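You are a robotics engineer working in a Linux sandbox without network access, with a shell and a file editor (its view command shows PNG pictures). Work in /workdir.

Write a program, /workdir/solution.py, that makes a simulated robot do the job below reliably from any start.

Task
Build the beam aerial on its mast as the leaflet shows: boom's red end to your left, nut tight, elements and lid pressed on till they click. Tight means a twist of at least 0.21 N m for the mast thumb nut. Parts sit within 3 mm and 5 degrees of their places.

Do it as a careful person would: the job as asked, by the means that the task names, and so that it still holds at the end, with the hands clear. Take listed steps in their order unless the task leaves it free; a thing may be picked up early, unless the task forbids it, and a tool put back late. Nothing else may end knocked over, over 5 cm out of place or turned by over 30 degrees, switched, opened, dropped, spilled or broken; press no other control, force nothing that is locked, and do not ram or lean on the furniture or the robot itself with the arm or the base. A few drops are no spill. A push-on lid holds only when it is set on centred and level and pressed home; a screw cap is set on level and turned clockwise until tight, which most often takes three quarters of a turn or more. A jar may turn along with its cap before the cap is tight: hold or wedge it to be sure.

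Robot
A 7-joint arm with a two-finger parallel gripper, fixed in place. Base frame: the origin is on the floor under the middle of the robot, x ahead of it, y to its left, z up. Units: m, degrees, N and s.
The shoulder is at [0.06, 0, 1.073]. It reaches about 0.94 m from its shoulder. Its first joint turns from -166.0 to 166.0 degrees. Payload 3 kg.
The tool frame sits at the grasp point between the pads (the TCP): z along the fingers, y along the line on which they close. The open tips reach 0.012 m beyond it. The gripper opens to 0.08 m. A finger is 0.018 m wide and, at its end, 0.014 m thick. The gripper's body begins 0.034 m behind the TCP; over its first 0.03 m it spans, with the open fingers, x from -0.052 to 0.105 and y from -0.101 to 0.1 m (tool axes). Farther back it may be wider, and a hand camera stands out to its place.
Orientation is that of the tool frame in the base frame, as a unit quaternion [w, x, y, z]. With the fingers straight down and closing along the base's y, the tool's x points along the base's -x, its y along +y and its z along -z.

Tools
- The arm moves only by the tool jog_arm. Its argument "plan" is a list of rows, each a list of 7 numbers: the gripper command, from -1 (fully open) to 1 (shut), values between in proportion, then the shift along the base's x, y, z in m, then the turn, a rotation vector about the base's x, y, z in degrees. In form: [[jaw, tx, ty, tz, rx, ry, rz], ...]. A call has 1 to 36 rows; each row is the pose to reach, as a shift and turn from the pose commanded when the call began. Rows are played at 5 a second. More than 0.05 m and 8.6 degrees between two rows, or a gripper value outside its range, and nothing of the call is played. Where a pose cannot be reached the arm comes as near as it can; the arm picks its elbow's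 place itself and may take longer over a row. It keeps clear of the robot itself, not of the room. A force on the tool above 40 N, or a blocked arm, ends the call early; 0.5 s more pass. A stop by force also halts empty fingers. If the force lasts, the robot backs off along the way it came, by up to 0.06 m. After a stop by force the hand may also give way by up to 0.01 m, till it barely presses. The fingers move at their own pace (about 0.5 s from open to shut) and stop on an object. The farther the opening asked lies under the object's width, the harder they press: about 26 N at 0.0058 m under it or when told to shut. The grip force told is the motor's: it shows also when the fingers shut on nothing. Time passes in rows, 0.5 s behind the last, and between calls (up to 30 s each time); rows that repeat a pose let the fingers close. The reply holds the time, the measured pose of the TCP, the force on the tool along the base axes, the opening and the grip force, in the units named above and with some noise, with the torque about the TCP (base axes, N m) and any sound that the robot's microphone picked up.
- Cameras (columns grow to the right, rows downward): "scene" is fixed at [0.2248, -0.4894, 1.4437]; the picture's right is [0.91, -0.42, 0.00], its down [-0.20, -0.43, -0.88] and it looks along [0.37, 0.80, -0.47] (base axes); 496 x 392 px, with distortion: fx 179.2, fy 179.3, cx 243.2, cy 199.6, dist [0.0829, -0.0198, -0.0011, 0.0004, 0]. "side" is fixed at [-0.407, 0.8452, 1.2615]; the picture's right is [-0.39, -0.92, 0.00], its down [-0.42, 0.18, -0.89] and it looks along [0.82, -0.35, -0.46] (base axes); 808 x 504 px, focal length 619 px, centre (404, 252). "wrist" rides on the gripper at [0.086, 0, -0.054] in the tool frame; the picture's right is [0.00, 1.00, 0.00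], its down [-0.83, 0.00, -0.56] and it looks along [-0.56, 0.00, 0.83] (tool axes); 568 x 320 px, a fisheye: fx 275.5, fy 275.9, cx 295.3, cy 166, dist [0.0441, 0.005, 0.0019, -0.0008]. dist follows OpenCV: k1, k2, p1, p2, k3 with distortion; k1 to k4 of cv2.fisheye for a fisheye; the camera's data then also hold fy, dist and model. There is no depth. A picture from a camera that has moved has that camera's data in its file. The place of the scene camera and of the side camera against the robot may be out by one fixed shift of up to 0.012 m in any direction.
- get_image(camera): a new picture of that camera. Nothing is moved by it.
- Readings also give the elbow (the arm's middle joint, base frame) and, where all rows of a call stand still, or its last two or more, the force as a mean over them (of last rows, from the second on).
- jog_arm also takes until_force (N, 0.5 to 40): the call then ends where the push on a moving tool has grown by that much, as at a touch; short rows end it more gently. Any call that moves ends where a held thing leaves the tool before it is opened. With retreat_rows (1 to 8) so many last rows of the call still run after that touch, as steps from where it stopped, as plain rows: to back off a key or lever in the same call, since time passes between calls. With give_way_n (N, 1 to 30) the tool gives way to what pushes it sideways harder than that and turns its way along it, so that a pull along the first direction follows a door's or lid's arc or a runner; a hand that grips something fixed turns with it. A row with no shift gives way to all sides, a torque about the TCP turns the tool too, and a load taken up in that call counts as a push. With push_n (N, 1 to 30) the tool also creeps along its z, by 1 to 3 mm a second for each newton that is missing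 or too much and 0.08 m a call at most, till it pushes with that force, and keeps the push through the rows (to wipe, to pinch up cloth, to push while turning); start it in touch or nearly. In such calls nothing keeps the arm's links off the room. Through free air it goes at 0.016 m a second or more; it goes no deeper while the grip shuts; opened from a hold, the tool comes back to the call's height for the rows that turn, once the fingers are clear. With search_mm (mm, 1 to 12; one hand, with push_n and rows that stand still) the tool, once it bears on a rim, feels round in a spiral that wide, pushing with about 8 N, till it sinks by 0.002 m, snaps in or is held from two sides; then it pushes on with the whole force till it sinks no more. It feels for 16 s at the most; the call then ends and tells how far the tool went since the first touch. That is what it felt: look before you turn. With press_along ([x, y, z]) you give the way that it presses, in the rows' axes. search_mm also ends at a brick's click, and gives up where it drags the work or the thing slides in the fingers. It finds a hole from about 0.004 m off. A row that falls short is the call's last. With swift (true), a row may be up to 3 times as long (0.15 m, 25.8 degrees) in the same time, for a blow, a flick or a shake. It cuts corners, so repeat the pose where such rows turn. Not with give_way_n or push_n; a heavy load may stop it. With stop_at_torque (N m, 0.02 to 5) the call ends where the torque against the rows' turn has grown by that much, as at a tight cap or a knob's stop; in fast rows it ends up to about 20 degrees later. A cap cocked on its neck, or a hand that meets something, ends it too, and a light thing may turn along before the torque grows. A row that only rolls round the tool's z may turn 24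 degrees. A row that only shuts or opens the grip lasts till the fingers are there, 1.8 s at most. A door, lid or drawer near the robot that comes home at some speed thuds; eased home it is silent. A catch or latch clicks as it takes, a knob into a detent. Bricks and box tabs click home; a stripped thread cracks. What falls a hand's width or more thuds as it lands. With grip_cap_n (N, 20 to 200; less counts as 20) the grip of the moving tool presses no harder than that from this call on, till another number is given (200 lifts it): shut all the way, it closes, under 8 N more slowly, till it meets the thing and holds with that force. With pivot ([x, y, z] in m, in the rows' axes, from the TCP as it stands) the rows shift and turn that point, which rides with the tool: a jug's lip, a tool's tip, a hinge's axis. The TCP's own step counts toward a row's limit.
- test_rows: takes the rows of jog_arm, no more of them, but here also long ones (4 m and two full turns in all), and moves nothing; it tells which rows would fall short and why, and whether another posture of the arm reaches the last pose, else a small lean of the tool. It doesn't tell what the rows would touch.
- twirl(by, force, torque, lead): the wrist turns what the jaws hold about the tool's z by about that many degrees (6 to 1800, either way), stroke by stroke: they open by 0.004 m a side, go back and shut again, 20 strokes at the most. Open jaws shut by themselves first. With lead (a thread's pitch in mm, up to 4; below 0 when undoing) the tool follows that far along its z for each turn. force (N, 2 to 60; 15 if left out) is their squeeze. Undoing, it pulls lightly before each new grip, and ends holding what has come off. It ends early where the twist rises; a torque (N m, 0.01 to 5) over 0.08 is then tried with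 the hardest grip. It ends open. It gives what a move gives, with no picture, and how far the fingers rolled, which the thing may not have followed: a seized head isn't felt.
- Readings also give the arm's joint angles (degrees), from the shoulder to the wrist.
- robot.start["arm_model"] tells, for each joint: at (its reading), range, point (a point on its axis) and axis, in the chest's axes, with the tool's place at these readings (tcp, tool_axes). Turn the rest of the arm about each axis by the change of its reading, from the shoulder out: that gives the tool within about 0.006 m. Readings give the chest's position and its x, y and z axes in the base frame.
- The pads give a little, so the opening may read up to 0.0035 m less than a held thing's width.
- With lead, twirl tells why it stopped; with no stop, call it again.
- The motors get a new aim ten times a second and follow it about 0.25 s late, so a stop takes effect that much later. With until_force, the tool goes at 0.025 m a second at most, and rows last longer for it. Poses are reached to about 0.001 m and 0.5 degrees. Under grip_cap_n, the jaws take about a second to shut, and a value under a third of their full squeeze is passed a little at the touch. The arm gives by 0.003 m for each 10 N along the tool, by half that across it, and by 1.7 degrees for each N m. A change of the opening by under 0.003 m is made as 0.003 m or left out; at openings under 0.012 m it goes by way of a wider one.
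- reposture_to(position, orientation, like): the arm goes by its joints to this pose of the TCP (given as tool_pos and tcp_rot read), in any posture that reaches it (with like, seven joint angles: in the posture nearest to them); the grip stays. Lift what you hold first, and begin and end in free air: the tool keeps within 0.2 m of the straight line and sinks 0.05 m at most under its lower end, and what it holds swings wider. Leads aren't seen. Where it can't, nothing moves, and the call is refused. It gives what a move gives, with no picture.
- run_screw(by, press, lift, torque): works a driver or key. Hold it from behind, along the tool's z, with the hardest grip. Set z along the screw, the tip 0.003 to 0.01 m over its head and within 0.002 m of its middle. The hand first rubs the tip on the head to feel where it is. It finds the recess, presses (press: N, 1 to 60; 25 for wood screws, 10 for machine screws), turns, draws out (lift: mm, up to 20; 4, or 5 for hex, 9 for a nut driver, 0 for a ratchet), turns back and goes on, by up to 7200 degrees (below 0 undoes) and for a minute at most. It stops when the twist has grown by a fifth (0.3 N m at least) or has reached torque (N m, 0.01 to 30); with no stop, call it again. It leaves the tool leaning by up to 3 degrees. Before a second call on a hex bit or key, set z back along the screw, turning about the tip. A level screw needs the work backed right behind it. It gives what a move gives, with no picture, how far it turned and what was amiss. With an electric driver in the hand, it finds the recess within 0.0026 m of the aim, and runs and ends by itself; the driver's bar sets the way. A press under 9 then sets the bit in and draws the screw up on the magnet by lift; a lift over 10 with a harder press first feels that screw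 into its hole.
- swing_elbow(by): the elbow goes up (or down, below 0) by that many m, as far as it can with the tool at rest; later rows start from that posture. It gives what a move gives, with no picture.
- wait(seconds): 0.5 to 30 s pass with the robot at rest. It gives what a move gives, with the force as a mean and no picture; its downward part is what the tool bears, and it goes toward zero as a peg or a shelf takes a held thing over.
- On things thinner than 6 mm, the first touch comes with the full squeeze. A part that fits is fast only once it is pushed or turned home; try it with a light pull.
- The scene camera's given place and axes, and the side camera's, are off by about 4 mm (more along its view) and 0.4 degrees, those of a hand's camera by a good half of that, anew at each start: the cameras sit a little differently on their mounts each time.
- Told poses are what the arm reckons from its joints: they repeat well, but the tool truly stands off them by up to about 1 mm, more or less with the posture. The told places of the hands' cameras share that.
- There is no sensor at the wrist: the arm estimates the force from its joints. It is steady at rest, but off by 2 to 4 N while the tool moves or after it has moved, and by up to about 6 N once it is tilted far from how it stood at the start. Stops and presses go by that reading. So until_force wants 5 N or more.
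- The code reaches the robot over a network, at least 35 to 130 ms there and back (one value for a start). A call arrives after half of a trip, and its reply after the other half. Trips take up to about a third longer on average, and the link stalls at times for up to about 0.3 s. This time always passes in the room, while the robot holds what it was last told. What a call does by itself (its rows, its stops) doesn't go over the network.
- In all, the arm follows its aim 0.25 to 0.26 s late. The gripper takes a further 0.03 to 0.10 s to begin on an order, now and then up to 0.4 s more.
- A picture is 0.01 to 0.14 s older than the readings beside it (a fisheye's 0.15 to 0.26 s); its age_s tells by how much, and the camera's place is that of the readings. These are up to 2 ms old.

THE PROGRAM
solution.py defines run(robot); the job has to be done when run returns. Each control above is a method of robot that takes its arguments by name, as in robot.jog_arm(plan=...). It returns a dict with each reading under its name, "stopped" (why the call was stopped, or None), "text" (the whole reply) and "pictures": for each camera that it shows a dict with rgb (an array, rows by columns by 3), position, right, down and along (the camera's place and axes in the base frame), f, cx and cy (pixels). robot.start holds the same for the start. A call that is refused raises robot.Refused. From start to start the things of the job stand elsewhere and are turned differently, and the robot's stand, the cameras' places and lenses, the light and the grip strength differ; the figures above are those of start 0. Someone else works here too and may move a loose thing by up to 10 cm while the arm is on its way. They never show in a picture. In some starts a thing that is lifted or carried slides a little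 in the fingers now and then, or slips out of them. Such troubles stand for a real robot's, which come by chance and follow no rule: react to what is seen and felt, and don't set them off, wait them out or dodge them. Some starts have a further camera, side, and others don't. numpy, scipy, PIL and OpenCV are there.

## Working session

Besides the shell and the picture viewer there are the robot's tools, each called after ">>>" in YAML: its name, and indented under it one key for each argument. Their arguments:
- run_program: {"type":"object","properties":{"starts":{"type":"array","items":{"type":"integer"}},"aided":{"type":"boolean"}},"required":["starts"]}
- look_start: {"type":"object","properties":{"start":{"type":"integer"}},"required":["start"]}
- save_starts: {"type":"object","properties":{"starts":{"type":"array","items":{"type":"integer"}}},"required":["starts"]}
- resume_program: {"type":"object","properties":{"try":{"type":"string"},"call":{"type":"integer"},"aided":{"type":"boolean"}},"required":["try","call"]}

Start 0 reads:
t: 0.0
tool_pos: [0.4081, 0.1263, 1.0912]
tcp_rot: [0.0, 0.0, 1.0, 0.0]
wrist_force: [0.0, 0.0, 0.0]
wrist_torque: [0.0, 0.0, 0.0]
width: 0.0799
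finger_force: 0.0
joint angles: [18.3, -32.7, 1.5, 147.4, 0.9, 65.3, 19.1]
elbow: [-0.037, -0.0301, 1.3842]
chest position: [-0.0, -0.0001, 1.0731]
chest axes: [[1.0, 0.0, 0.0], [0.0, 1.0, 0.0], [0.0, 0.0, 1.0]]
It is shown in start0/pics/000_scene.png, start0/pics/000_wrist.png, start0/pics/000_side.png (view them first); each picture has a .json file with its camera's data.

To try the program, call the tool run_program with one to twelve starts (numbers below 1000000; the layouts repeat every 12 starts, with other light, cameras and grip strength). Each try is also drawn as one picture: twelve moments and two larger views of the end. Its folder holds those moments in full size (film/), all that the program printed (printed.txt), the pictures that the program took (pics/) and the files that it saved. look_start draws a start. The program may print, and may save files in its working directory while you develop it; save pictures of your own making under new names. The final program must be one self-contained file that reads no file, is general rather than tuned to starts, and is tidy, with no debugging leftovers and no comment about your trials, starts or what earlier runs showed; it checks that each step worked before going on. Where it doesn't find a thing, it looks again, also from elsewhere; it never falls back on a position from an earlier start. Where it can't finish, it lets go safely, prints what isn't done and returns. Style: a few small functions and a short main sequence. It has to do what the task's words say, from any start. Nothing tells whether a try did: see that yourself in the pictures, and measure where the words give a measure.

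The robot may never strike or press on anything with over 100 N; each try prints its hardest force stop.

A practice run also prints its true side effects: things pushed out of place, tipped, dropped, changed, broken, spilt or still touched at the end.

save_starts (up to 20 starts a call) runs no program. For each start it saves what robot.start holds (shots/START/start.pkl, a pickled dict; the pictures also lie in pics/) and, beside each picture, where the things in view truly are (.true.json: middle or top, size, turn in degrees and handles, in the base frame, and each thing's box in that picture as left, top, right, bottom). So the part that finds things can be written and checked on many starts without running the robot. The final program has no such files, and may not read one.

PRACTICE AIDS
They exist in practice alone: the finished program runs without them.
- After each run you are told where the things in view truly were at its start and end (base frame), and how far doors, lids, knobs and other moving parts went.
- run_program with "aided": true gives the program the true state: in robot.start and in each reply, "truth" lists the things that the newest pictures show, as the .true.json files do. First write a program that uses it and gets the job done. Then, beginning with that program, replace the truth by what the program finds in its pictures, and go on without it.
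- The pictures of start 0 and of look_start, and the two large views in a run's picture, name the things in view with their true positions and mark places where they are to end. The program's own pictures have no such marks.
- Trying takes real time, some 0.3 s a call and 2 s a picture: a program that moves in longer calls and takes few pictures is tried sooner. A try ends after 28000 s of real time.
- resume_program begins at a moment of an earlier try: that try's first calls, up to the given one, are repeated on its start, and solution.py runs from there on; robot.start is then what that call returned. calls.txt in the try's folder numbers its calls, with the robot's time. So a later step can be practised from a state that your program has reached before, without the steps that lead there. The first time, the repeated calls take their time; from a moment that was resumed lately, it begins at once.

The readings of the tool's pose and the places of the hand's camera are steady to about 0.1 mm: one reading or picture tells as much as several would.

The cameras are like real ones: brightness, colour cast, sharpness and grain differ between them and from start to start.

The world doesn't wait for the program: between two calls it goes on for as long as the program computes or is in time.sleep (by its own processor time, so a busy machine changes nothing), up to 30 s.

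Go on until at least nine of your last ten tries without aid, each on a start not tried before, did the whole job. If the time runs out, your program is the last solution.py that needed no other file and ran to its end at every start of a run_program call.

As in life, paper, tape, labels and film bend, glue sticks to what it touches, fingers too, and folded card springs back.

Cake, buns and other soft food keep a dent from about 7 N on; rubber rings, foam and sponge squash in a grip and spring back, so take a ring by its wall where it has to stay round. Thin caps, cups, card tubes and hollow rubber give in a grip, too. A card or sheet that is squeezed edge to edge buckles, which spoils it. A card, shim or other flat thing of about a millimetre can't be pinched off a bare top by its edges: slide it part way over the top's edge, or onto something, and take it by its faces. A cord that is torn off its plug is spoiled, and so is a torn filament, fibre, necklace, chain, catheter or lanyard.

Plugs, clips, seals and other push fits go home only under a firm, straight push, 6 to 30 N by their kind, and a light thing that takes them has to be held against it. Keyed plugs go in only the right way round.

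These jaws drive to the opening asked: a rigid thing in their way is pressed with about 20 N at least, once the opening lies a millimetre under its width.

```bash
cd /workdir; ls -laR . | head -50; cat start0/pics/*.json; nproc; free -g; python3 -c "import cv2, numpy, scipy; print(cv2.__version__, numpy.__version__, scipy.__version__)"
```

```text
.:
total 16
drwxr-xr-x  4 agent agent 4096 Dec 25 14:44 .
drwxr-xr-x 22 root  root  4096 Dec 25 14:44 ..
drwxr-xr-x  2 agent agent 4096 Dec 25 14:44 pics
drwxr-xr-x  3 agent agent 4096 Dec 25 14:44 start0

./pics:
total 8
drwxr-xr-x 2 agent agent 4096 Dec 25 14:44 .
drwxr-xr-x 4 agent agent 4096 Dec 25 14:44 ..

./start0:
total 12
drwxr-xr-x 3 agent agent 4096 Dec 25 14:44 .
drwxr-xr-x 4 agent agent 4096 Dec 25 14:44 ..
drwxr-xr-x 2 agent agent 4096 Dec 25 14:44 pics

./start0/pics:
total 1036
drwxr-xr-x 2 agent agent   4096 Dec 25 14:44 .
drwxr-xr-x 3 agent agent   4096 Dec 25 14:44 ..
-rw-r--r-- 1 agent agent    273 Jan  1  1970 000_scene.json
-rw-r--r-- 1 agent agent 255314 Jan  1  1970 000_scene.png
-rw-r--r-- 1 agent agent    199 Jan  1  1970 000_side.json
-rw-r--r-- 1 agent agent 533469 Jan  1  1970 000_side.png
-rw-r--r-- 1 agent agent    269 Jan  1  1970 000_wrist.json
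-rw-r--r-- 1 agent agent 244315 Jan  1  1970 000_wrist.png
{"position": [0.2248, -0.4894, 1.4437], "right": [0.9086, -0.4176, 0.0], "down": [-0.198, -0.4308, -0.8805], "along": [0.3677, 0.8, -0.4741], "f": 179.2, "cx": 243.2, "cy": 199.6, "fy": 179.3, "dist": [0.0829, -0.0198, -0.0011, 0.0004, 0], "model": "radial", "age_s": 0.07}{"position": [-0.407, 0.8452, 1.2615], "right": [-0.3882, -0.9216, 0.0], "down": [-0.4196, 0.1767, -0.8904], "along": [0.8205, -0.3456, -0.4553], "f": 619.3, "cx": 404.0, "cy": 252.0, "age_s": 0.069}{"position": [0.3223, 0.1253, 1.1456], "right": [-0.0009, 1.0, 0.0007], "down": [0.8274, 0.0004, 0.5616], "along": [0.5616, 0.001, -0.8274], "f": 275.5, "cx": 295.3, "cy": 166.0, "fy": 275.9, "dist": [0.0441, 0.005, 0.0019, -0.0008], "model": "fisheye", "age_s": 0.195}2
               total        used        free      shared  buff/cache   available
Mem:               3           0           3           0           0           3
Swap:              0           0           0
4.12.0 2.3.5 1.16.1
```

View /workdir/start0/pics/000_scene.png

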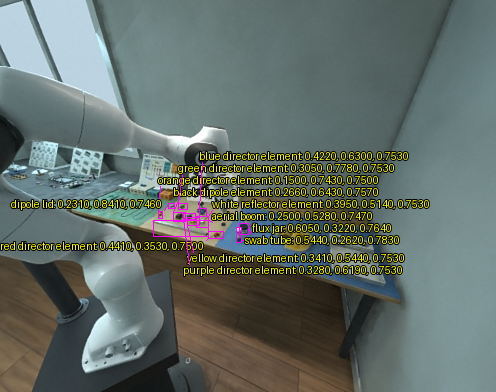

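View /workdir/start0/pics/000_wrist.png

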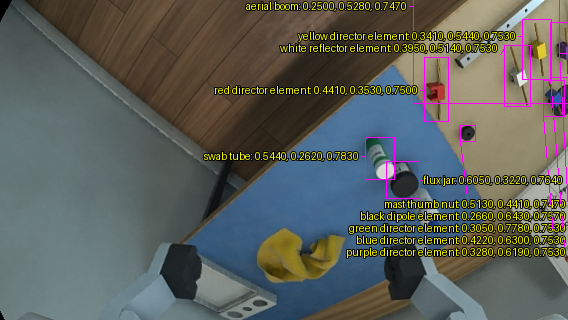

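View /workdir/start0/pics/000_side.png

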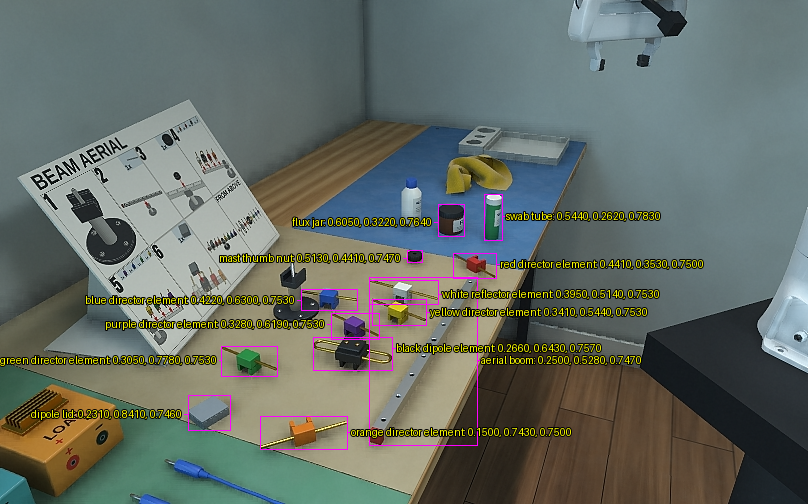

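>>> save_starts:
  starts: [0,1,2,3,4,5,6,7,8,9,10,11]

```text
shots/0: start.pkl, pics/000_scene.true.json, pics/000_wrist.true.json, pics/000_side.true.json
shots/1: start.pkl, pics/000_scene.true.json, pics/000_wrist.true.json, pics/000_side.true.json
shots/2: start.pkl, pics/000_scene.true.json, pics/000_wrist.true.json, pics/000_side.true.json
shots/3: start.pkl, pics/000_scene.true.json, pics/000_wrist.true.json, pics/000_side.true.json
shots/4: start.pkl, pics/000_scene.true.json, pics/000_wrist.true.json, pics/000_side.true.json
shots/5: start.pkl, pics/000_scene.true.json, pics/000_wrist.true.json, pics/000_side.true.json
shots/6: start.pkl, pics/000_scene.true.json, pics/000_wrist.true.json, pics/000_side.true.json
shots/7: start.pkl, pics/000_scene.true.json, pics/000_wrist.true.json, pics/000_side.true.json
shots/8: start.pkl, pics/000_scene.true.json, pics/000_wrist.true.json, pics/000_side.true.json
shots/9: start.pkl, pics/000_scene.true.json, pics/000_wrist.true.json, pics/000_side.true.json
shots/10: start.pkl, pics/000_scene.true.json, pics/000_wrist.true.json, pics/000_side.true.json
shots/11: start.pkl, pics/000_scene.true.json, pics/000_wrist.true.json, pics/000_side.true.json
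```

```bash
cd /workdir; ls shots/0 shots/0/pics; cat shots/0/pics/000_side.true.json; echo; python3 -c "
import pickle
s=pickle.load(open('shots/0/start.pkl','rb'))
for k,v in s.items():
    if k=='pictures':
        for c,p in v.items(): print(c,{a:(b if a!='rgb' else b.shape) for a,b in p.items()})
    else: print(k,v)
for i in range(12):
    s=pickle.load(open(f'shots/{i}/start.pkl','rb'))
    print(i,s['tool_pos'],s['tcp_rot'],s['chest position'] if 'chest position' in s else '',[(c,p['rgb'].shape,p['position'],p['f']) for c,p in s['pictures'].items()])
"
```

```text
shots/0:
pics
start.pkl

shots/0/pics:
000_scene.json
000_scene.png
000_scene.true.json
000_side.json
000_side.png
000_side.true.json
000_wrist.json
000_wrist.png
000_wrist.true.json
{"time_s": 0.0, "things": [{"name": "aerial boom", "centre": [0.25, 0.528, 0.747], "size": [0.401, 0.016, 0.015], "yaw": -45.0, "tilt": 0, "foot_top_z": [0.74, 0.755], "box": [369, 277, 477, 445]}, {"name": "mast thumb nut", "centre": [0.513, 0.441, 0.747], "size": [0.028, 0.027, 0.014], "yaw": -72.0, "tilt": 0, "foot_top_z": [0.74, 0.754], "box": [407, 250, 422, 262]}, {"name": "white reflector element", "centre": [0.395, 0.514, 0.753], "size": [0.02, 0.124, 0.025], "yaw": -51.0, "tilt": 0, "foot_top_z": [0.74, 0.765], "box": [369, 280, 438, 304]}, {"name": "black dipole element", "centre": [0.266, 0.643, 0.757], "size": [0.032, 0.119, 0.034], "yaw": -42.0, "tilt": 0, "foot_top_z": [0.74, 0.774], "box": [313, 337, 392, 370]}, {"name": "red director element", "centre": [0.441, 0.353, 0.75], "size": [0.02, 0.106, 0.025], "yaw": 104.0, "tilt": 90, "foot_top_z": [0.74, 0.76], "box": [453, 253, 496, 278]}, {"name": "orange director element", "centre": [0.15, 0.743, 0.75], "size": [0.02, 0.103, 0.025], "yaw": -179.0, "tilt": 90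, "foot_top_z": [0.74, 0.76], "box": [260, 416, 347, 449]}, {"name": "yellow director element", "centre": [0.341, 0.544, 0.753], "size": [0.02, 0.1, 0.025], "yaw": -58.0, "tilt": 0, "foot_top_z": [0.74, 0.765], "box": [372, 299, 426, 325]}, {"name": "green director element", "centre": [0.305, 0.778, 0.753], "size": [0.02, 0.097, 0.025], "yaw": -53.0, "tilt": 0, "foot_top_z": [0.74, 0.765], "box": [221, 346, 277, 376]}, {"name": "blue director element", "centre": [0.422, 0.63, 0.753], "size": [0.02, 0.094, 0.025], "yaw": -39.0, "tilt": 0, "foot_top_z": [0.74, 0.765], "box": [301, 289, 357, 310]}, {"name": "purple director element", "centre": [0.328, 0.619, 0.753], "size": [0.02, 0.091, 0.025], "yaw": -61.0, "tilt": 0, "foot_top_z": [0.74, 0.765], "box": [331, 313, 379, 339]}, {"name": "dipole lid", "centre": [0.231, 0.841, 0.746], "size": [0.032, 0.038, 0.012], "yaw": -154.0, "tilt": 0, "foot_top_z": [0.74, 0.752], "box": [188, 395, 230, 430]}, {"name": "swab tube", "centre": [0.544, 0.262, 0.783], "size": [0.029, 0.029, 0.086], "yaw": -35.0, "tilt": 0, "foot_top_z": [0.74, 0.826], "box": [484, 194, 502, 240]}, {"name": "flux jar", "centre": [0.605, 0.322, 0.764], "size": [0.051, 0.051, 0.048], "yaw": -35.0, "tilt": 0, "foot_top_z": [0.74, 0.788], "box": [438, 204, 464, 236]}]}
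stopped None
text t: 0.0
tool_pos: [0.4081, 0.1263, 1.0912]
tcp_rot: [0.0, 0.0, 1.0, 0.0]
wrist_force: [0.0, 0.0, 0.0]
wrist_torque: [0.0, 0.0, 0.0]
width: 0.0799
finger_force: 0.0
joint angles: [18.3, -32.7, 1.5, 147.4, 0.9, 65.3, 19.1]
elbow: [-0.037, -0.0301, 1.3842]
chest position: [-0.0, -0.0001, 1.0731]
chest axes: [[1.0, 0.0, 0.0], [0.0, 1.0, 0.0], [0.0, 0.0, 1.0]]
t 0.0
tool_pos [0.4081, 0.1263, 1.0912]
tcp_rot [0.0, 0.0, 1.0, 0.0]
wrist_force [0.0, 0.0, 0.0]
wrist_torque [0.0, 0.0, 0.0]
width 0.0799
finger_force 0.0
joint angles [18.3, -32.7, 1.5, 147.4, 0.9, 65.3, 19.1]
elbow [-0.037, -0.0301, 1.3842]
chest position [-0.0, -0.0001, 1.0731]
chest axes [[1.0, 0.0, 0.0], [0.0, 1.0, 0.0], [0.0, 0.0, 1.0]]
scene {'position': array([ 0.2248, -0.4894,  1.4437]), 'right': array([ 0.9086, -0.4176,  0.    ]), 'down': array([-0.198 , -0.4308, -0.8805]), 'along': array([ 0.3677,  0.8   , -0.4741]), 'f': 179.2, 'cx': 243.2, 'cy': 199.6, 'fy': 179.3, 'dist': array([ 0.0829, -0.0198, -0.0011,  0.0004,  0.    ]), 'model': 'radial', 'age_s': 0.07, 'rgb': (392, 496, 3)}
wrist {'position': array([0.3223, 0.1253, 1.1456]), 'right': array([-9.e-04,  1.e+00,  7.e-04]), 'down': array([8.274e-01, 4.000e-04, 5.616e-01]), 'along': array([ 0.5616,  0.001 , -0.8274]), 'f': 275.5, 'cx': 295.3, 'cy': 166.0, 'fy': 275.9, 'dist': array([ 0.0441,  0.005 ,  0.0019, -0.0008]), 'model': 'fisheye', 'age_s': 0.195, 'rgb': (320, 568, 3)}
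side {'position': array([-0.407 ,  0.8452,  1.2615]), 'right': array([-0.3882, -0.9216,  0.    ]), 'down': array([-0.4196,  0.1767, -0.8904]), 'along': array([ 0.8205, -0.3456, -0.4553]), 'f': 619.3, 'cx': 404.0, 'cy': 252.0, 'age_s': 0.069, 'rgb': (504, 808, 3)}
arm_model {'at': [18.27, -32.67, 1.5, 147.36, 0.85, 65.29, 19.14], 'range': [[-164.0, 164.0], [-99.0, 99.0], [-164.0, 164.0], [6.0, 174.0], [-164.0, 164.0], [-33.0, 179.0], [-209.0, 119.0]], 'point': [[0.06, 0.0, 0.0], [0.06, 0.0, 0.0], [-0.102, -0.0535, 0.266], [-0.0367, -0.0297, 0.3105], [0.3249, 0.0974, 0.225], [0.3249, 0.0974, 0.225], [0.4081, 0.1263, 0.1181]], 'axis': [[0.0, 0.0, 1.0], [-0.3135, 0.9496, 0.0], [-0.5126, -0.1693, 0.8418], [-0.3344, 0.9423, -0.0142], [0.8582, 0.2983, -0.4178], [-0.3286, 0.9445, -0.0006], [0.0004, -0.0005, -1.0]], 'slides': [False, False, False, False, False, False, False], 'tcp': [0.4081, 0.1262, 0.0181], 'tool_axes': [[-1.0, -0.0008, -0.0004], [-0.0008, 1.0, -0.0005], [0.0004, -0.0005, -1.0]]}
0 [0.4081, 0.1263, 1.0912] [0.0, 0.0, 1.0, 0.0] [-0.0, -0.0001, 1.0731] [('scene', (392, 496, 3), array([ 0.2248, -0.4894,  1.4437]), 179.2), ('wrist', (320, 568, 3), array([0.3223, 0.1253, 1.1456]), 275.5), ('side', (504, 808, 3), array([-0.407 ,  0.8452,  1.2615]), 619.3)]
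1 [0.4093, 0.3017, 1.0262] [0.0, 0.0, 1.0, 0.0] [-0.0001, 0.0, 1.073] [('scene', (392, 496, 3), array([0.0571, 0.6498, 1.4473]), 191.2), ('wrist', (320, 568, 3), array([0.3228, 0.3022, 1.0806]), 275.5), ('side', (504, 808, 3), array([-0.4336,  0.7135,  1.2686]), 627.9)]
2 [0.1156, 0.456, 1.1151] [0.001, 0.0, 1.0, 0.0] [-0.0001, -0.0001, 1.073] [('scene', (392, 496, 3), array([0.219 , 0.6481, 1.4454]), 181.5), ('wrist', (320, 568, 3), array([0.0294, 0.4555, 1.1696]), 275.5), ('side', (504, 808, 3), array([-0.5274,  0.7165,  1.1163]), 644.9)]
3 [0.4227, 0.2668, 1.0698] [0.0, 0.0, 1.0, 0.0] [-0.0001, 0.0, 1.0729] [('scene', (392, 496, 3), array([ 0.3997, -0.6381,  1.4442]), 218.7), ('wrist', (320, 568, 3), array([0.3369, 0.2662, 1.1241]), 275.5), ('side', (504, 808, 3), array([-0.4185,  0.5754,  1.1348]), 688.4)]
4 [-0.0039, 0.5139, 1.0213] [0.0, 0.0, 1.0, 0.0] [-0.0002, 0.0001, 1.0729] [('scene', (392, 496, 3), array([ 0.3973, -0.6404,  1.4412]), 222.5), ('wrist', (320, 568, 3), array([-0.0897,  0.5147,  1.0757]), 275.5), ('side', (504, 808, 3), array([ 0.7873, -0.1939,  1.1974]), 647.1)]
5 [0.3561, 0.356, 1.0741] [0.0, 0.0, 1.0, 0.0] [-0.0, -0.0002, 1.0731] [('scene', (392, 496, 3), array([0.0507, 0.6444, 1.4465]), 188.6), ('wrist', (320, 568, 3), array([0.27  , 0.3555, 1.1282]), 275.5), ('side', (504, 808, 3), array([-0.8136,  0.9883,  1.2237]), 692.4)]
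6 [0.2989, 0.4735, 1.0918] [0.0, 0.0, 1.0, 0.0] [0.0002, 0.0001, 1.0731] [('scene', (392, 496, 3), array([ 0.2274, -0.4931,  1.4415]), 208.4), ('wrist', (320, 568, 3), array([0.2128, 0.4742, 1.1463]), 275.5), ('side', (504, 808, 3), array([-0.3175,  0.4914,  1.0638]), 692.4)]
7 [0.398, 0.0601, 1.0375] [0.0, 0.0, 1.0, 0.001] [0.0001, -0.0, 1.0731] [('scene', (392, 496, 3), array([0.2263, 0.647 , 1.4473]), 190.1), ('wrist', (320, 568, 3), array([0.3119, 0.0591, 1.092 ]), 275.5), ('side', (504, 808, 3), array([-0.7391,  0.1282,  1.1089]), 692.4)]
8 [0.3745, 0.4166, 1.0787] [0.001, 0.0, 1.0, 0.001] [0.0001, 0.0001, 1.0731] [('scene', (392, 496, 3), array([ 0.0581, -0.4918,  1.4436]), 248.4), ('wrist', (320, 568, 3), array([0.2878, 0.4161, 1.1331]), 275.5), ('side', (504, 808, 3), array([-0.0394,  1.2636,  1.1372]), 692.4)]
9 [0.2253, 0.4862, 1.1038] [0.0, -0.001, 1.0, 0.0] [-0.0, -0.0001, 1.0731] [('scene', (392, 496, 3), array([0.2183, 0.6438, 1.2785]), 163.2), ('wrist', (320, 568, 3), array([0.1401, 0.4854, 1.1584]), 275.5), ('side', (504, 808, 3), array([ 0.6176, -0.2359,  1.1861]), 648.8)]
10 [-0.0125, 0.4102, 1.032] [-0.001, -0.001, 1.0, 0.0] [-0.0003, -0.0, 1.0731] [('scene', (392, 496, 3), array([0.2172, 0.649 , 1.4456]), 175.0), ('wrist', (320, 568, 3), array([-0.0985,  0.411 ,  1.0866]), 275.5), ('side', (504, 808, 3), array([ 0.4505, -0.3223,  1.1541]), 692.4)]
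11 [0.4274, 0.2905, 1.1212] [0.0, 0.0, 1.0, 0.0] [-0.0, 0.0, 1.0729] [('scene', (392, 496, 3), array([ 0.2214, -0.488 ,  1.4529]), 241.7), ('wrist', (320, 568, 3), array([0.3416, 0.2898, 1.1757]), 275.5), ('side', (504, 808, 3), array([ 0.6672, -0.2978,  1.2571]), 654.9)]
```

```bash
cd /workdir; mkdir -p v; python3 -c "
import pickle, cv2, numpy as np
for cam,sc in (('side',1),('wrist',1),('scene',1)):
    ims=[]
    for i in range(12):
        s=pickle.load(open(f'shots/{i}/start.pkl','rb'))
        im=s['pictures'][cam]['rgb'][:,:,::-1].copy()
        cv2.putText(im,str(i),(5,25),0,0.9,(0,0,255),2)
        ims.append(im)
    if cam=='side':
        for k in range(2):
            cv2.imwrite(f'v/{cam}{k}.png',np.vstack([np.hstack(ims[k*6+j*2:k*6+j*2+2]) for j in range(3)]))
    else:
        cv2.imwrite(f'v/{cam}.png',np.vstack([np.hstack(ims[j*3:j*3+3]) for j in range(4)]))
s=pickle.load(open('shots/0/start.pkl','rb'))
im=s['pictures']['side']['rgb'][:,:,::-1]
cv2.imwrite('v/a.png',cv2.resize(im[90:470,0:520],None,fx=3,fy=3,interpolation=cv2.INTER_CUBIC))
"
```

```text
(no output)
```

View /workdir/v/a.png

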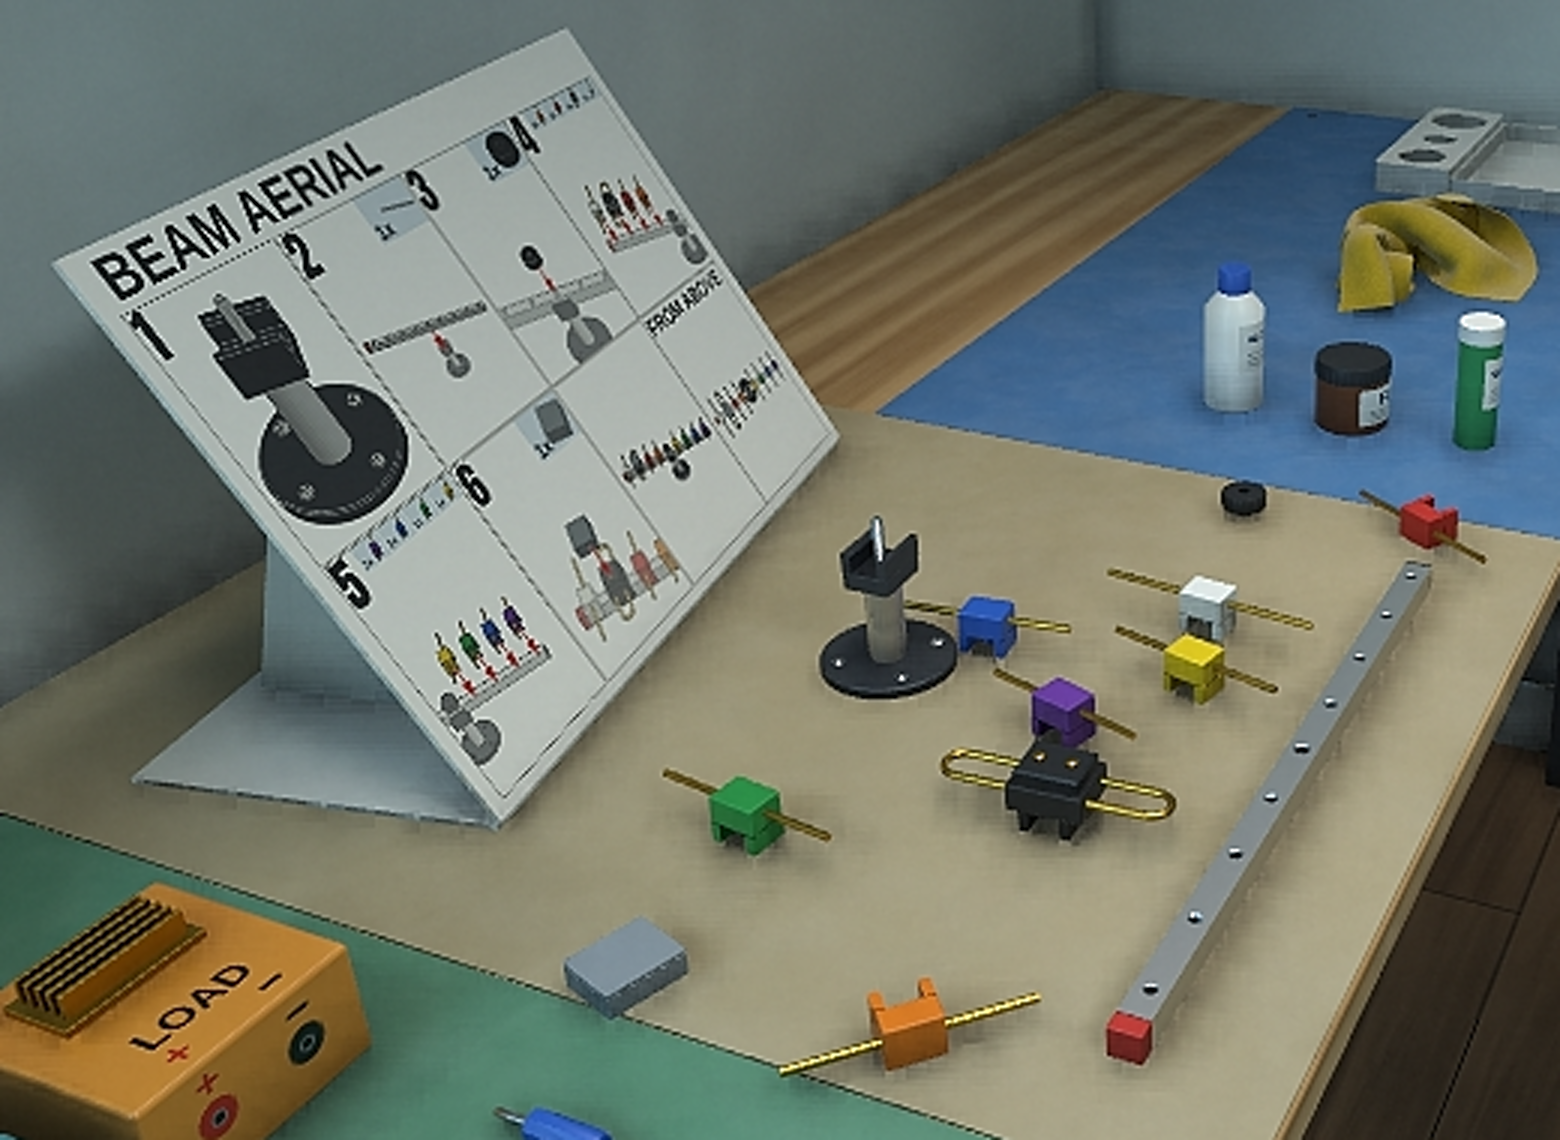

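View /workdir/v/side0.png

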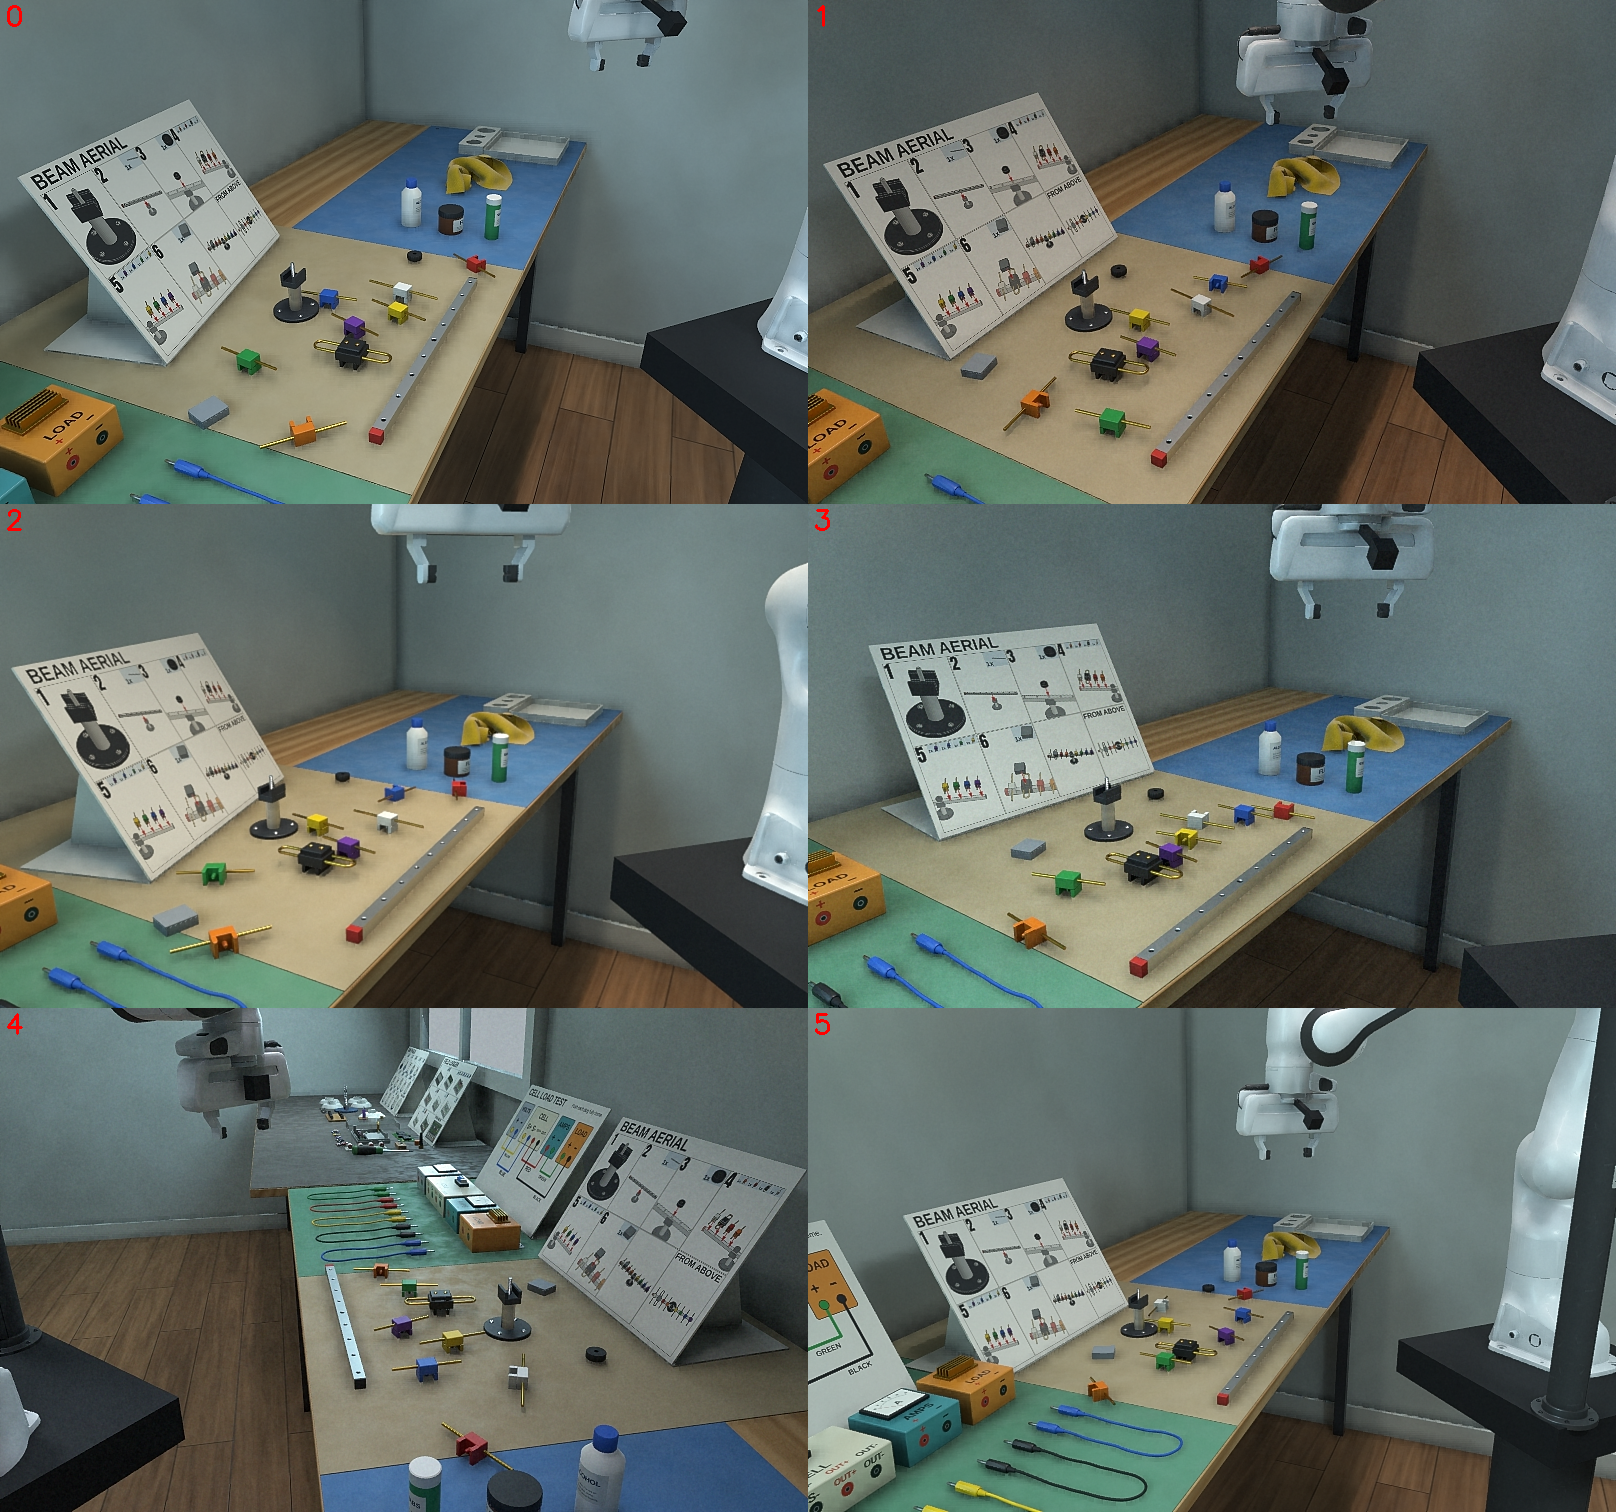

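View /workdir/v/side1.png

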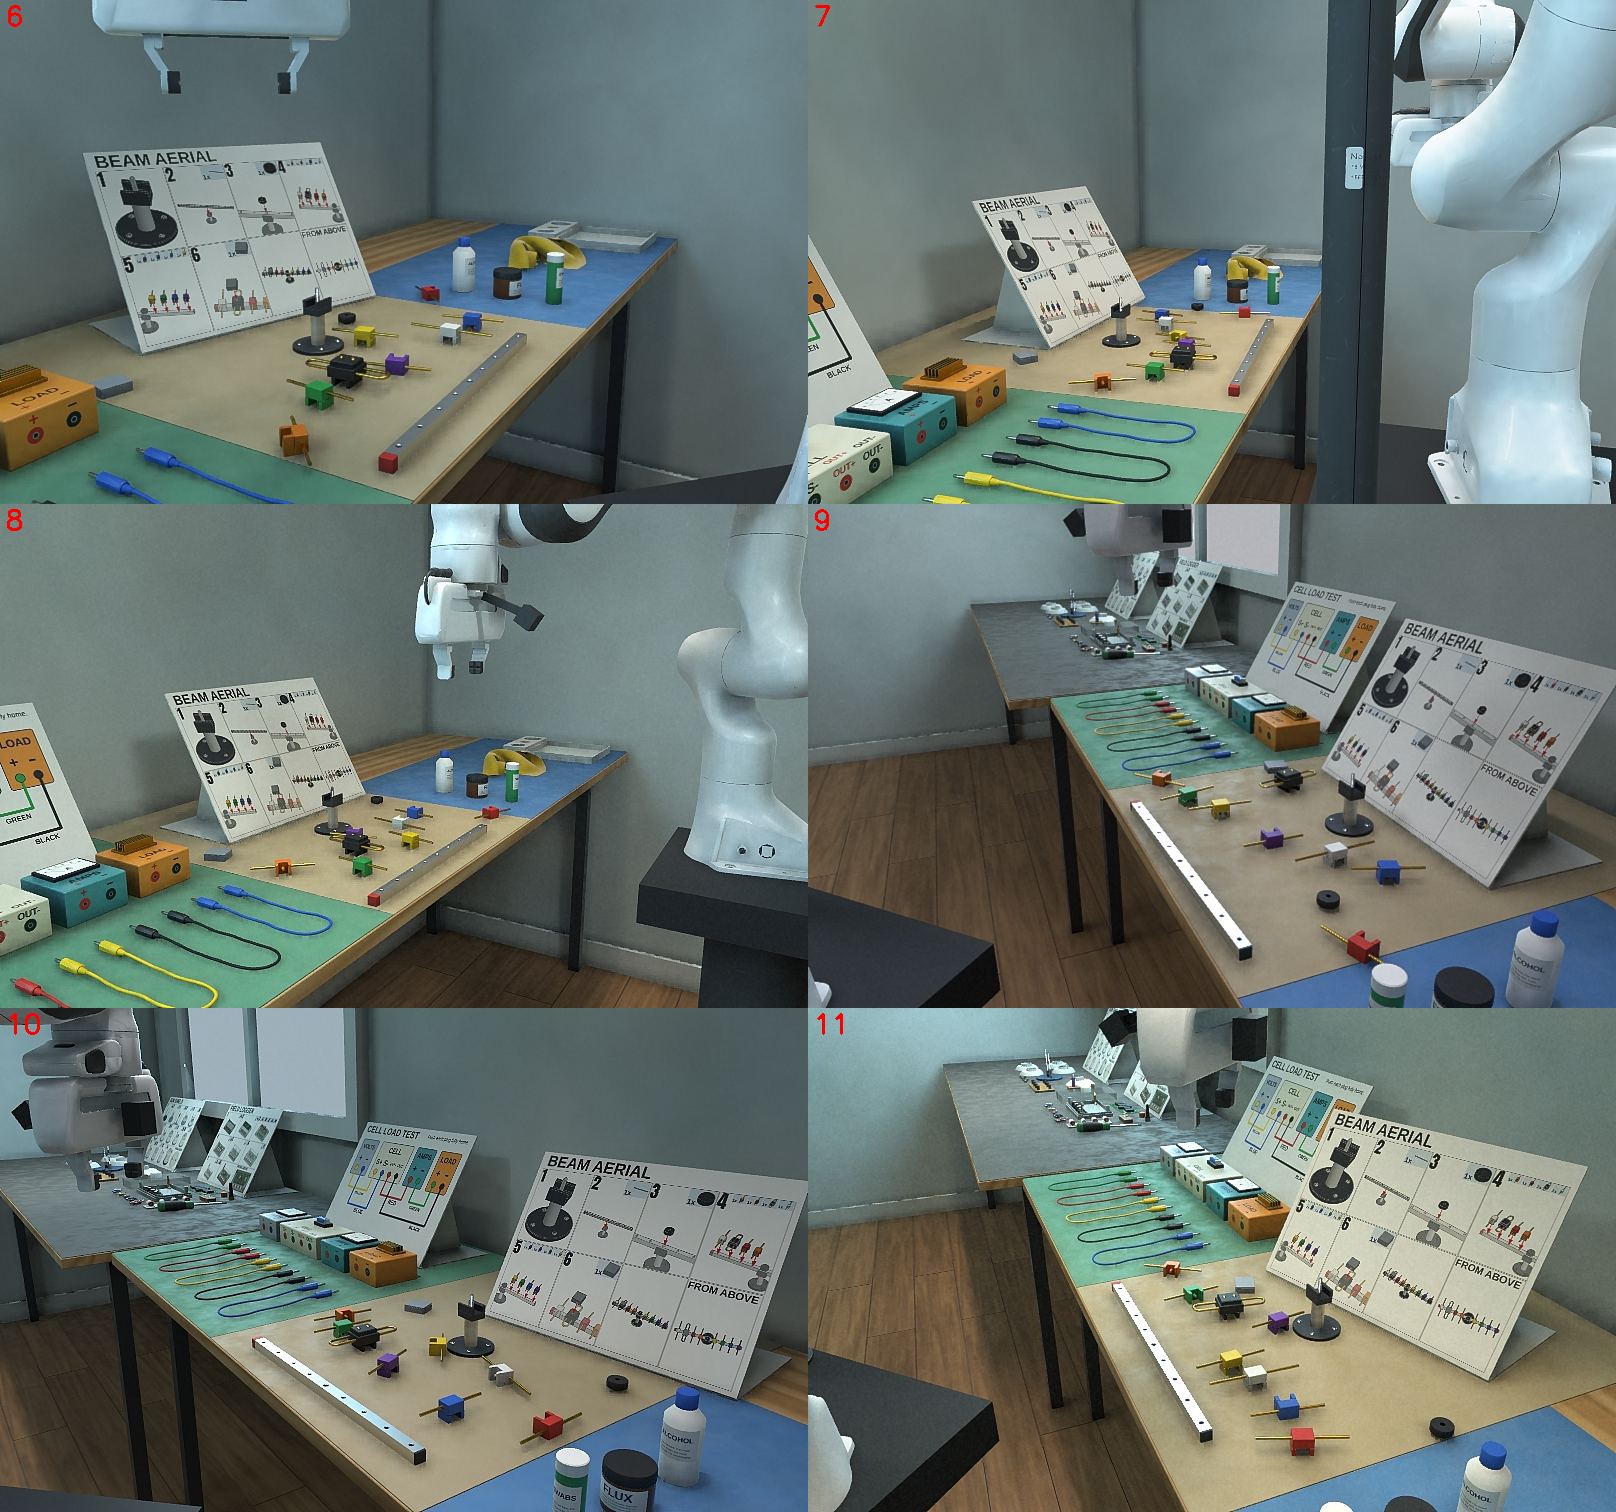

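```bash
cd /workdir; python3 -c "
import json
for i in range(12):
    d={}
    for c in ('side','scene','wrist'):
        for t in json.load(open(f'shots/{i}/pics/000_{c}.true.json'))['things']:
            d[t['name']]=t
    print('---',i)
    for n,t in d.items():
        if any(k in n for k in ('aerial','mast','element','lid')):
            print('  %-8s'%n.split()[0][:8],t['centre'],t['yaw'],t['tilt'], end=';' if True else '\n')
    print()
"
```

```text
--- 0
  aerial   [0.25, 0.528, 0.747] -45.0 0;  mast     [0.513, 0.441, 0.747] -72.0 0;  white    [0.395, 0.514, 0.753] -51.0 0;  black    [0.266, 0.643, 0.757] -42.0 0;  red      [0.441, 0.353, 0.75] 104.0 90;  orange   [0.15, 0.743, 0.75] -179.0 90;  yellow   [0.341, 0.544, 0.753] -58.0 0;  green    [0.305, 0.778, 0.753] -53.0 0;  blue     [0.422, 0.63, 0.753] -39.0 0;  purple   [0.328, 0.619, 0.753] -61.0 0;  dipole   [0.231, 0.841, 0.746] -154.0 0;
--- 1
  aerial   [0.209, 0.469, 0.747] -47.0 0;  mast     [0.511, 0.579, 0.747] -6.0 0;  white    [0.356, 0.478, 0.753] -56.0 0;  black    [0.251, 0.639, 0.757] -35.0 0;  red      [0.454, 0.343, 0.75] -169.0 90;  orange   [0.208, 0.738, 0.75] 50.0 90;  yellow   [0.346, 0.577, 0.753] -42.0 0;  green    [0.143, 0.653, 0.753] -35.0 0;  blue     [0.415, 0.43, 0.75] -38.0 90;  purple   [0.272, 0.581, 0.753] -46.0 0;  dipole   [0.314, 0.805, 0.746] -123.0 0;
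--- 2
  aerial   [0.211, 0.464, 0.747] -43.0 0;  mast     [0.589, 0.503, 0.747] -138.0 0;  white    [0.343, 0.484, 0.753] -49.0 0;  black    [0.244, 0.607, 0.757] -42.0 0;  red      [0.461, 0.324, 0.75] 53.0 90;  orange   [0.088, 0.728, 0.75] 13.0 90;  yellow   [0.363, 0.586, 0.753] -52.0 0;  green    [0.248, 0.735, 0.75] -13.0 90;  blue     [0.471, 0.437, 0.75] -148.0 90;  purple   [0.268, 0.56, 0.753] -52.0 0;  dipole   [0.154, 0.778, 0.746] -152.0 0;
--- 3
  aerial   [0.32, 0.425, 0.747] -41.0 0;  mast     [0.667, 0.496, 0.747] -88.0 0;  white    [0.538, 0.443, 0.75] 145.0 90;  black    [0.376, 0.536, 0.757] -40.0 0;  red      [0.554, 0.306, 0.75] 143.0 90;  orange   [0.251, 0.664, 0.75] -48.0 90;  yellow   [0.469, 0.47, 0.75] -31.0 90;  green    [0.353, 0.628, 0.753] -25.0 0;  blue     [0.539, 0.372, 0.753] -42.0 0;  purple   [0.412, 0.497, 0.753] -50.0 0;  dipole   [0.478, 0.686, 0.746] 61.0 0;
--- 4
  aerial   [0.197, 0.5, 0.747] -44.0 0;  mast     [0.568, 0.599, 0.747] 85.0 0;  white    [0.504, 0.482, 0.75] 24.0 90;  black    [0.309, 0.611, 0.757] 129.0 0;  red      [0.522, 0.323, 0.75] 78.0 90;  orange   [0.146, 0.675, 0.75] 119.0 90;  yellow   [0.388, 0.514, 0.753] -38.0 0;  green    [0.234, 0.635, 0.753] -57.0 0;  blue     [0.397, 0.43, 0.753] -43.0 0;  purple   [0.302, 0.512, 0.753] -28.0 0;  dipole   [0.414, 0.777, 0.746] -106.0 0;
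--- 5
  aerial   [0.198, 0.483, 0.747] -43.0 0;  mast     [0.567, 0.433, 0.747] 127.0 0;  white    [0.489, 0.57, 0.75] 54.0 90;  black    [0.233, 0.611, 0.757] -43.0 0;  red      [0.495, 0.377, 0.75] -177.0 90;  orange   [0.149, 0.785, 0.75] -81.0 90;  yellow   [0.37, 0.601, 0.753] -41.0 0;  green    [0.21, 0.656, 0.753] -47.0 0;  blue     [0.365, 0.44, 0.753] -59.0 0;  purple   [0.275, 0.516, 0.753] -70.0 0;  dipole   [0.303, 0.738, 0.746] -20.0 0;
--- 6
  aerial   [0.398, 0.218, 0.747] -42.0 0;  mast     [0.701, 0.306, 0.747] -24.0 0;  white    [0.576, 0.179, 0.753] -42.0 0;  black    [0.467, 0.349, 0.757] -41.0 0;  red      [0.801, 0.139, 0.75] 96.0 90;  orange   [0.317, 0.43, 0.75] -87.0 90;  yellow   [0.595, 0.3, 0.753] -34.0 0;  green    [0.412, 0.391, 0.753] -50.0 0;  blue     [0.619, 0.13, 0.753] -35.0 0;  purple   [0.487, 0.281, 0.75] 149.0 90;  dipole   [0.516, 0.622, 0.746] -148.0 0;
--- 7
  aerial   [0.408, 0.377, 0.747] 3.0 0;  mast     [0.691, 0.569, 0.747] 174.0 0;  white    [0.521, 0.582, 0.753] 4.0 0;  black    [0.317, 0.479, 0.757] 5.0 0;  red      [0.666, 0.456, 0.75] -166.0 90;  orange   [0.187, 0.565, 0.75] 25.0 90;  yellow   [0.447, 0.532, 0.75] -7.0 90;  green    [0.248, 0.503, 0.753] -2.0 0;  blue     [0.576, 0.61, 0.753] -9.0 0;  purple   [0.385, 0.495, 0.753] -4.0 0;  dipole   [0.274, 0.75, 0.746] -39.0 0;
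--- 8
  aerial   [0.476, 0.292, 0.747] -89.0 0;  mast     [0.767, 0.025, 0.747] 46.0 0;  white    [0.63, 0.15, 0.75] 83.0 90;  black    [0.619, 0.319, 0.757] -93.0 0;  red      [0.508, -0.006, 0.75] 161.0 90;  orange   [0.665, 0.459, 0.75] -46.0 90;  yellow   [0.555, 0.242, 0.753] -99.0 0;  green    [0.554, 0.397, 0.753] -95.0 0;  blue     [0.642, 0.072, 0.75] 85.0 90;  purple   [0.666, 0.257, 0.75] 104.0 90;  dipole   [0.808, 0.46, 0.746] 110.0 0;
--- 9
  aerial   [0.282, 0.437, 0.747] -44.0 0;  mast     [0.483, 0.43, 0.747] 135.0 0;  white    [0.468, 0.533, 0.753] -43.0 0;  black    [0.339, 0.744, 0.757] -35.0 0;  red      [0.54, 0.355, 0.75] -147.0 90;  orange   [0.131, 0.681, 0.75] -88.0 90;  yellow   [0.273, 0.604, 0.753] -50.0 0;  green    [0.207, 0.626, 0.753] -35.0 0;  blue     [0.54, 0.514, 0.753] -66.0 0;  purple   [0.374, 0.549, 0.75] -47.0 90;  dipole   [0.294, 0.817, 0.746] -56.0 0;
--- 10
  aerial   [0.217, 0.465, 0.747] -44.0 0;  mast     [0.593, 0.543, 0.747] 164.0 0;  white    [0.441, 0.54, 0.75] 32.0 90;  black    [0.233, 0.624, 0.757] -47.0 0;  red      [0.498, 0.414, 0.75] -42.0 90;  orange   [0.179, 0.725, 0.75] 128.0 90;  yellow   [0.346, 0.622, 0.75] 6.0 90;  green    [0.193, 0.658, 0.753] -50.0 0;  blue     [0.384, 0.431, 0.753] -45.0 0;  purple   [0.286, 0.54, 0.753] -23.0 0;  dipole   [0.291, 0.798, 0.746] 70.0 0;
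--- 11
  aerial   [0.3, 0.393, 0.747] -45.0 0;  mast     [0.691, 0.368, 0.747] 30.0 0;  white    [0.459, 0.372, 0.753] -49.0 0;  black    [0.363, 0.53, 0.757] -55.0 0;  red      [0.547, 0.278, 0.753] -67.0 0;  orange   [0.222, 0.62, 0.75] 100.0 90;  yellow   [0.417, 0.393, 0.753] -44.0 0;  green    [0.293, 0.552, 0.75] 140.0 90;  blue     [0.512, 0.335, 0.75] -56.0 90;  purple   [0.446, 0.515, 0.753] -40.0 0;  dipole   [0.356, 0.62, 0.746] -158.0 0;
```

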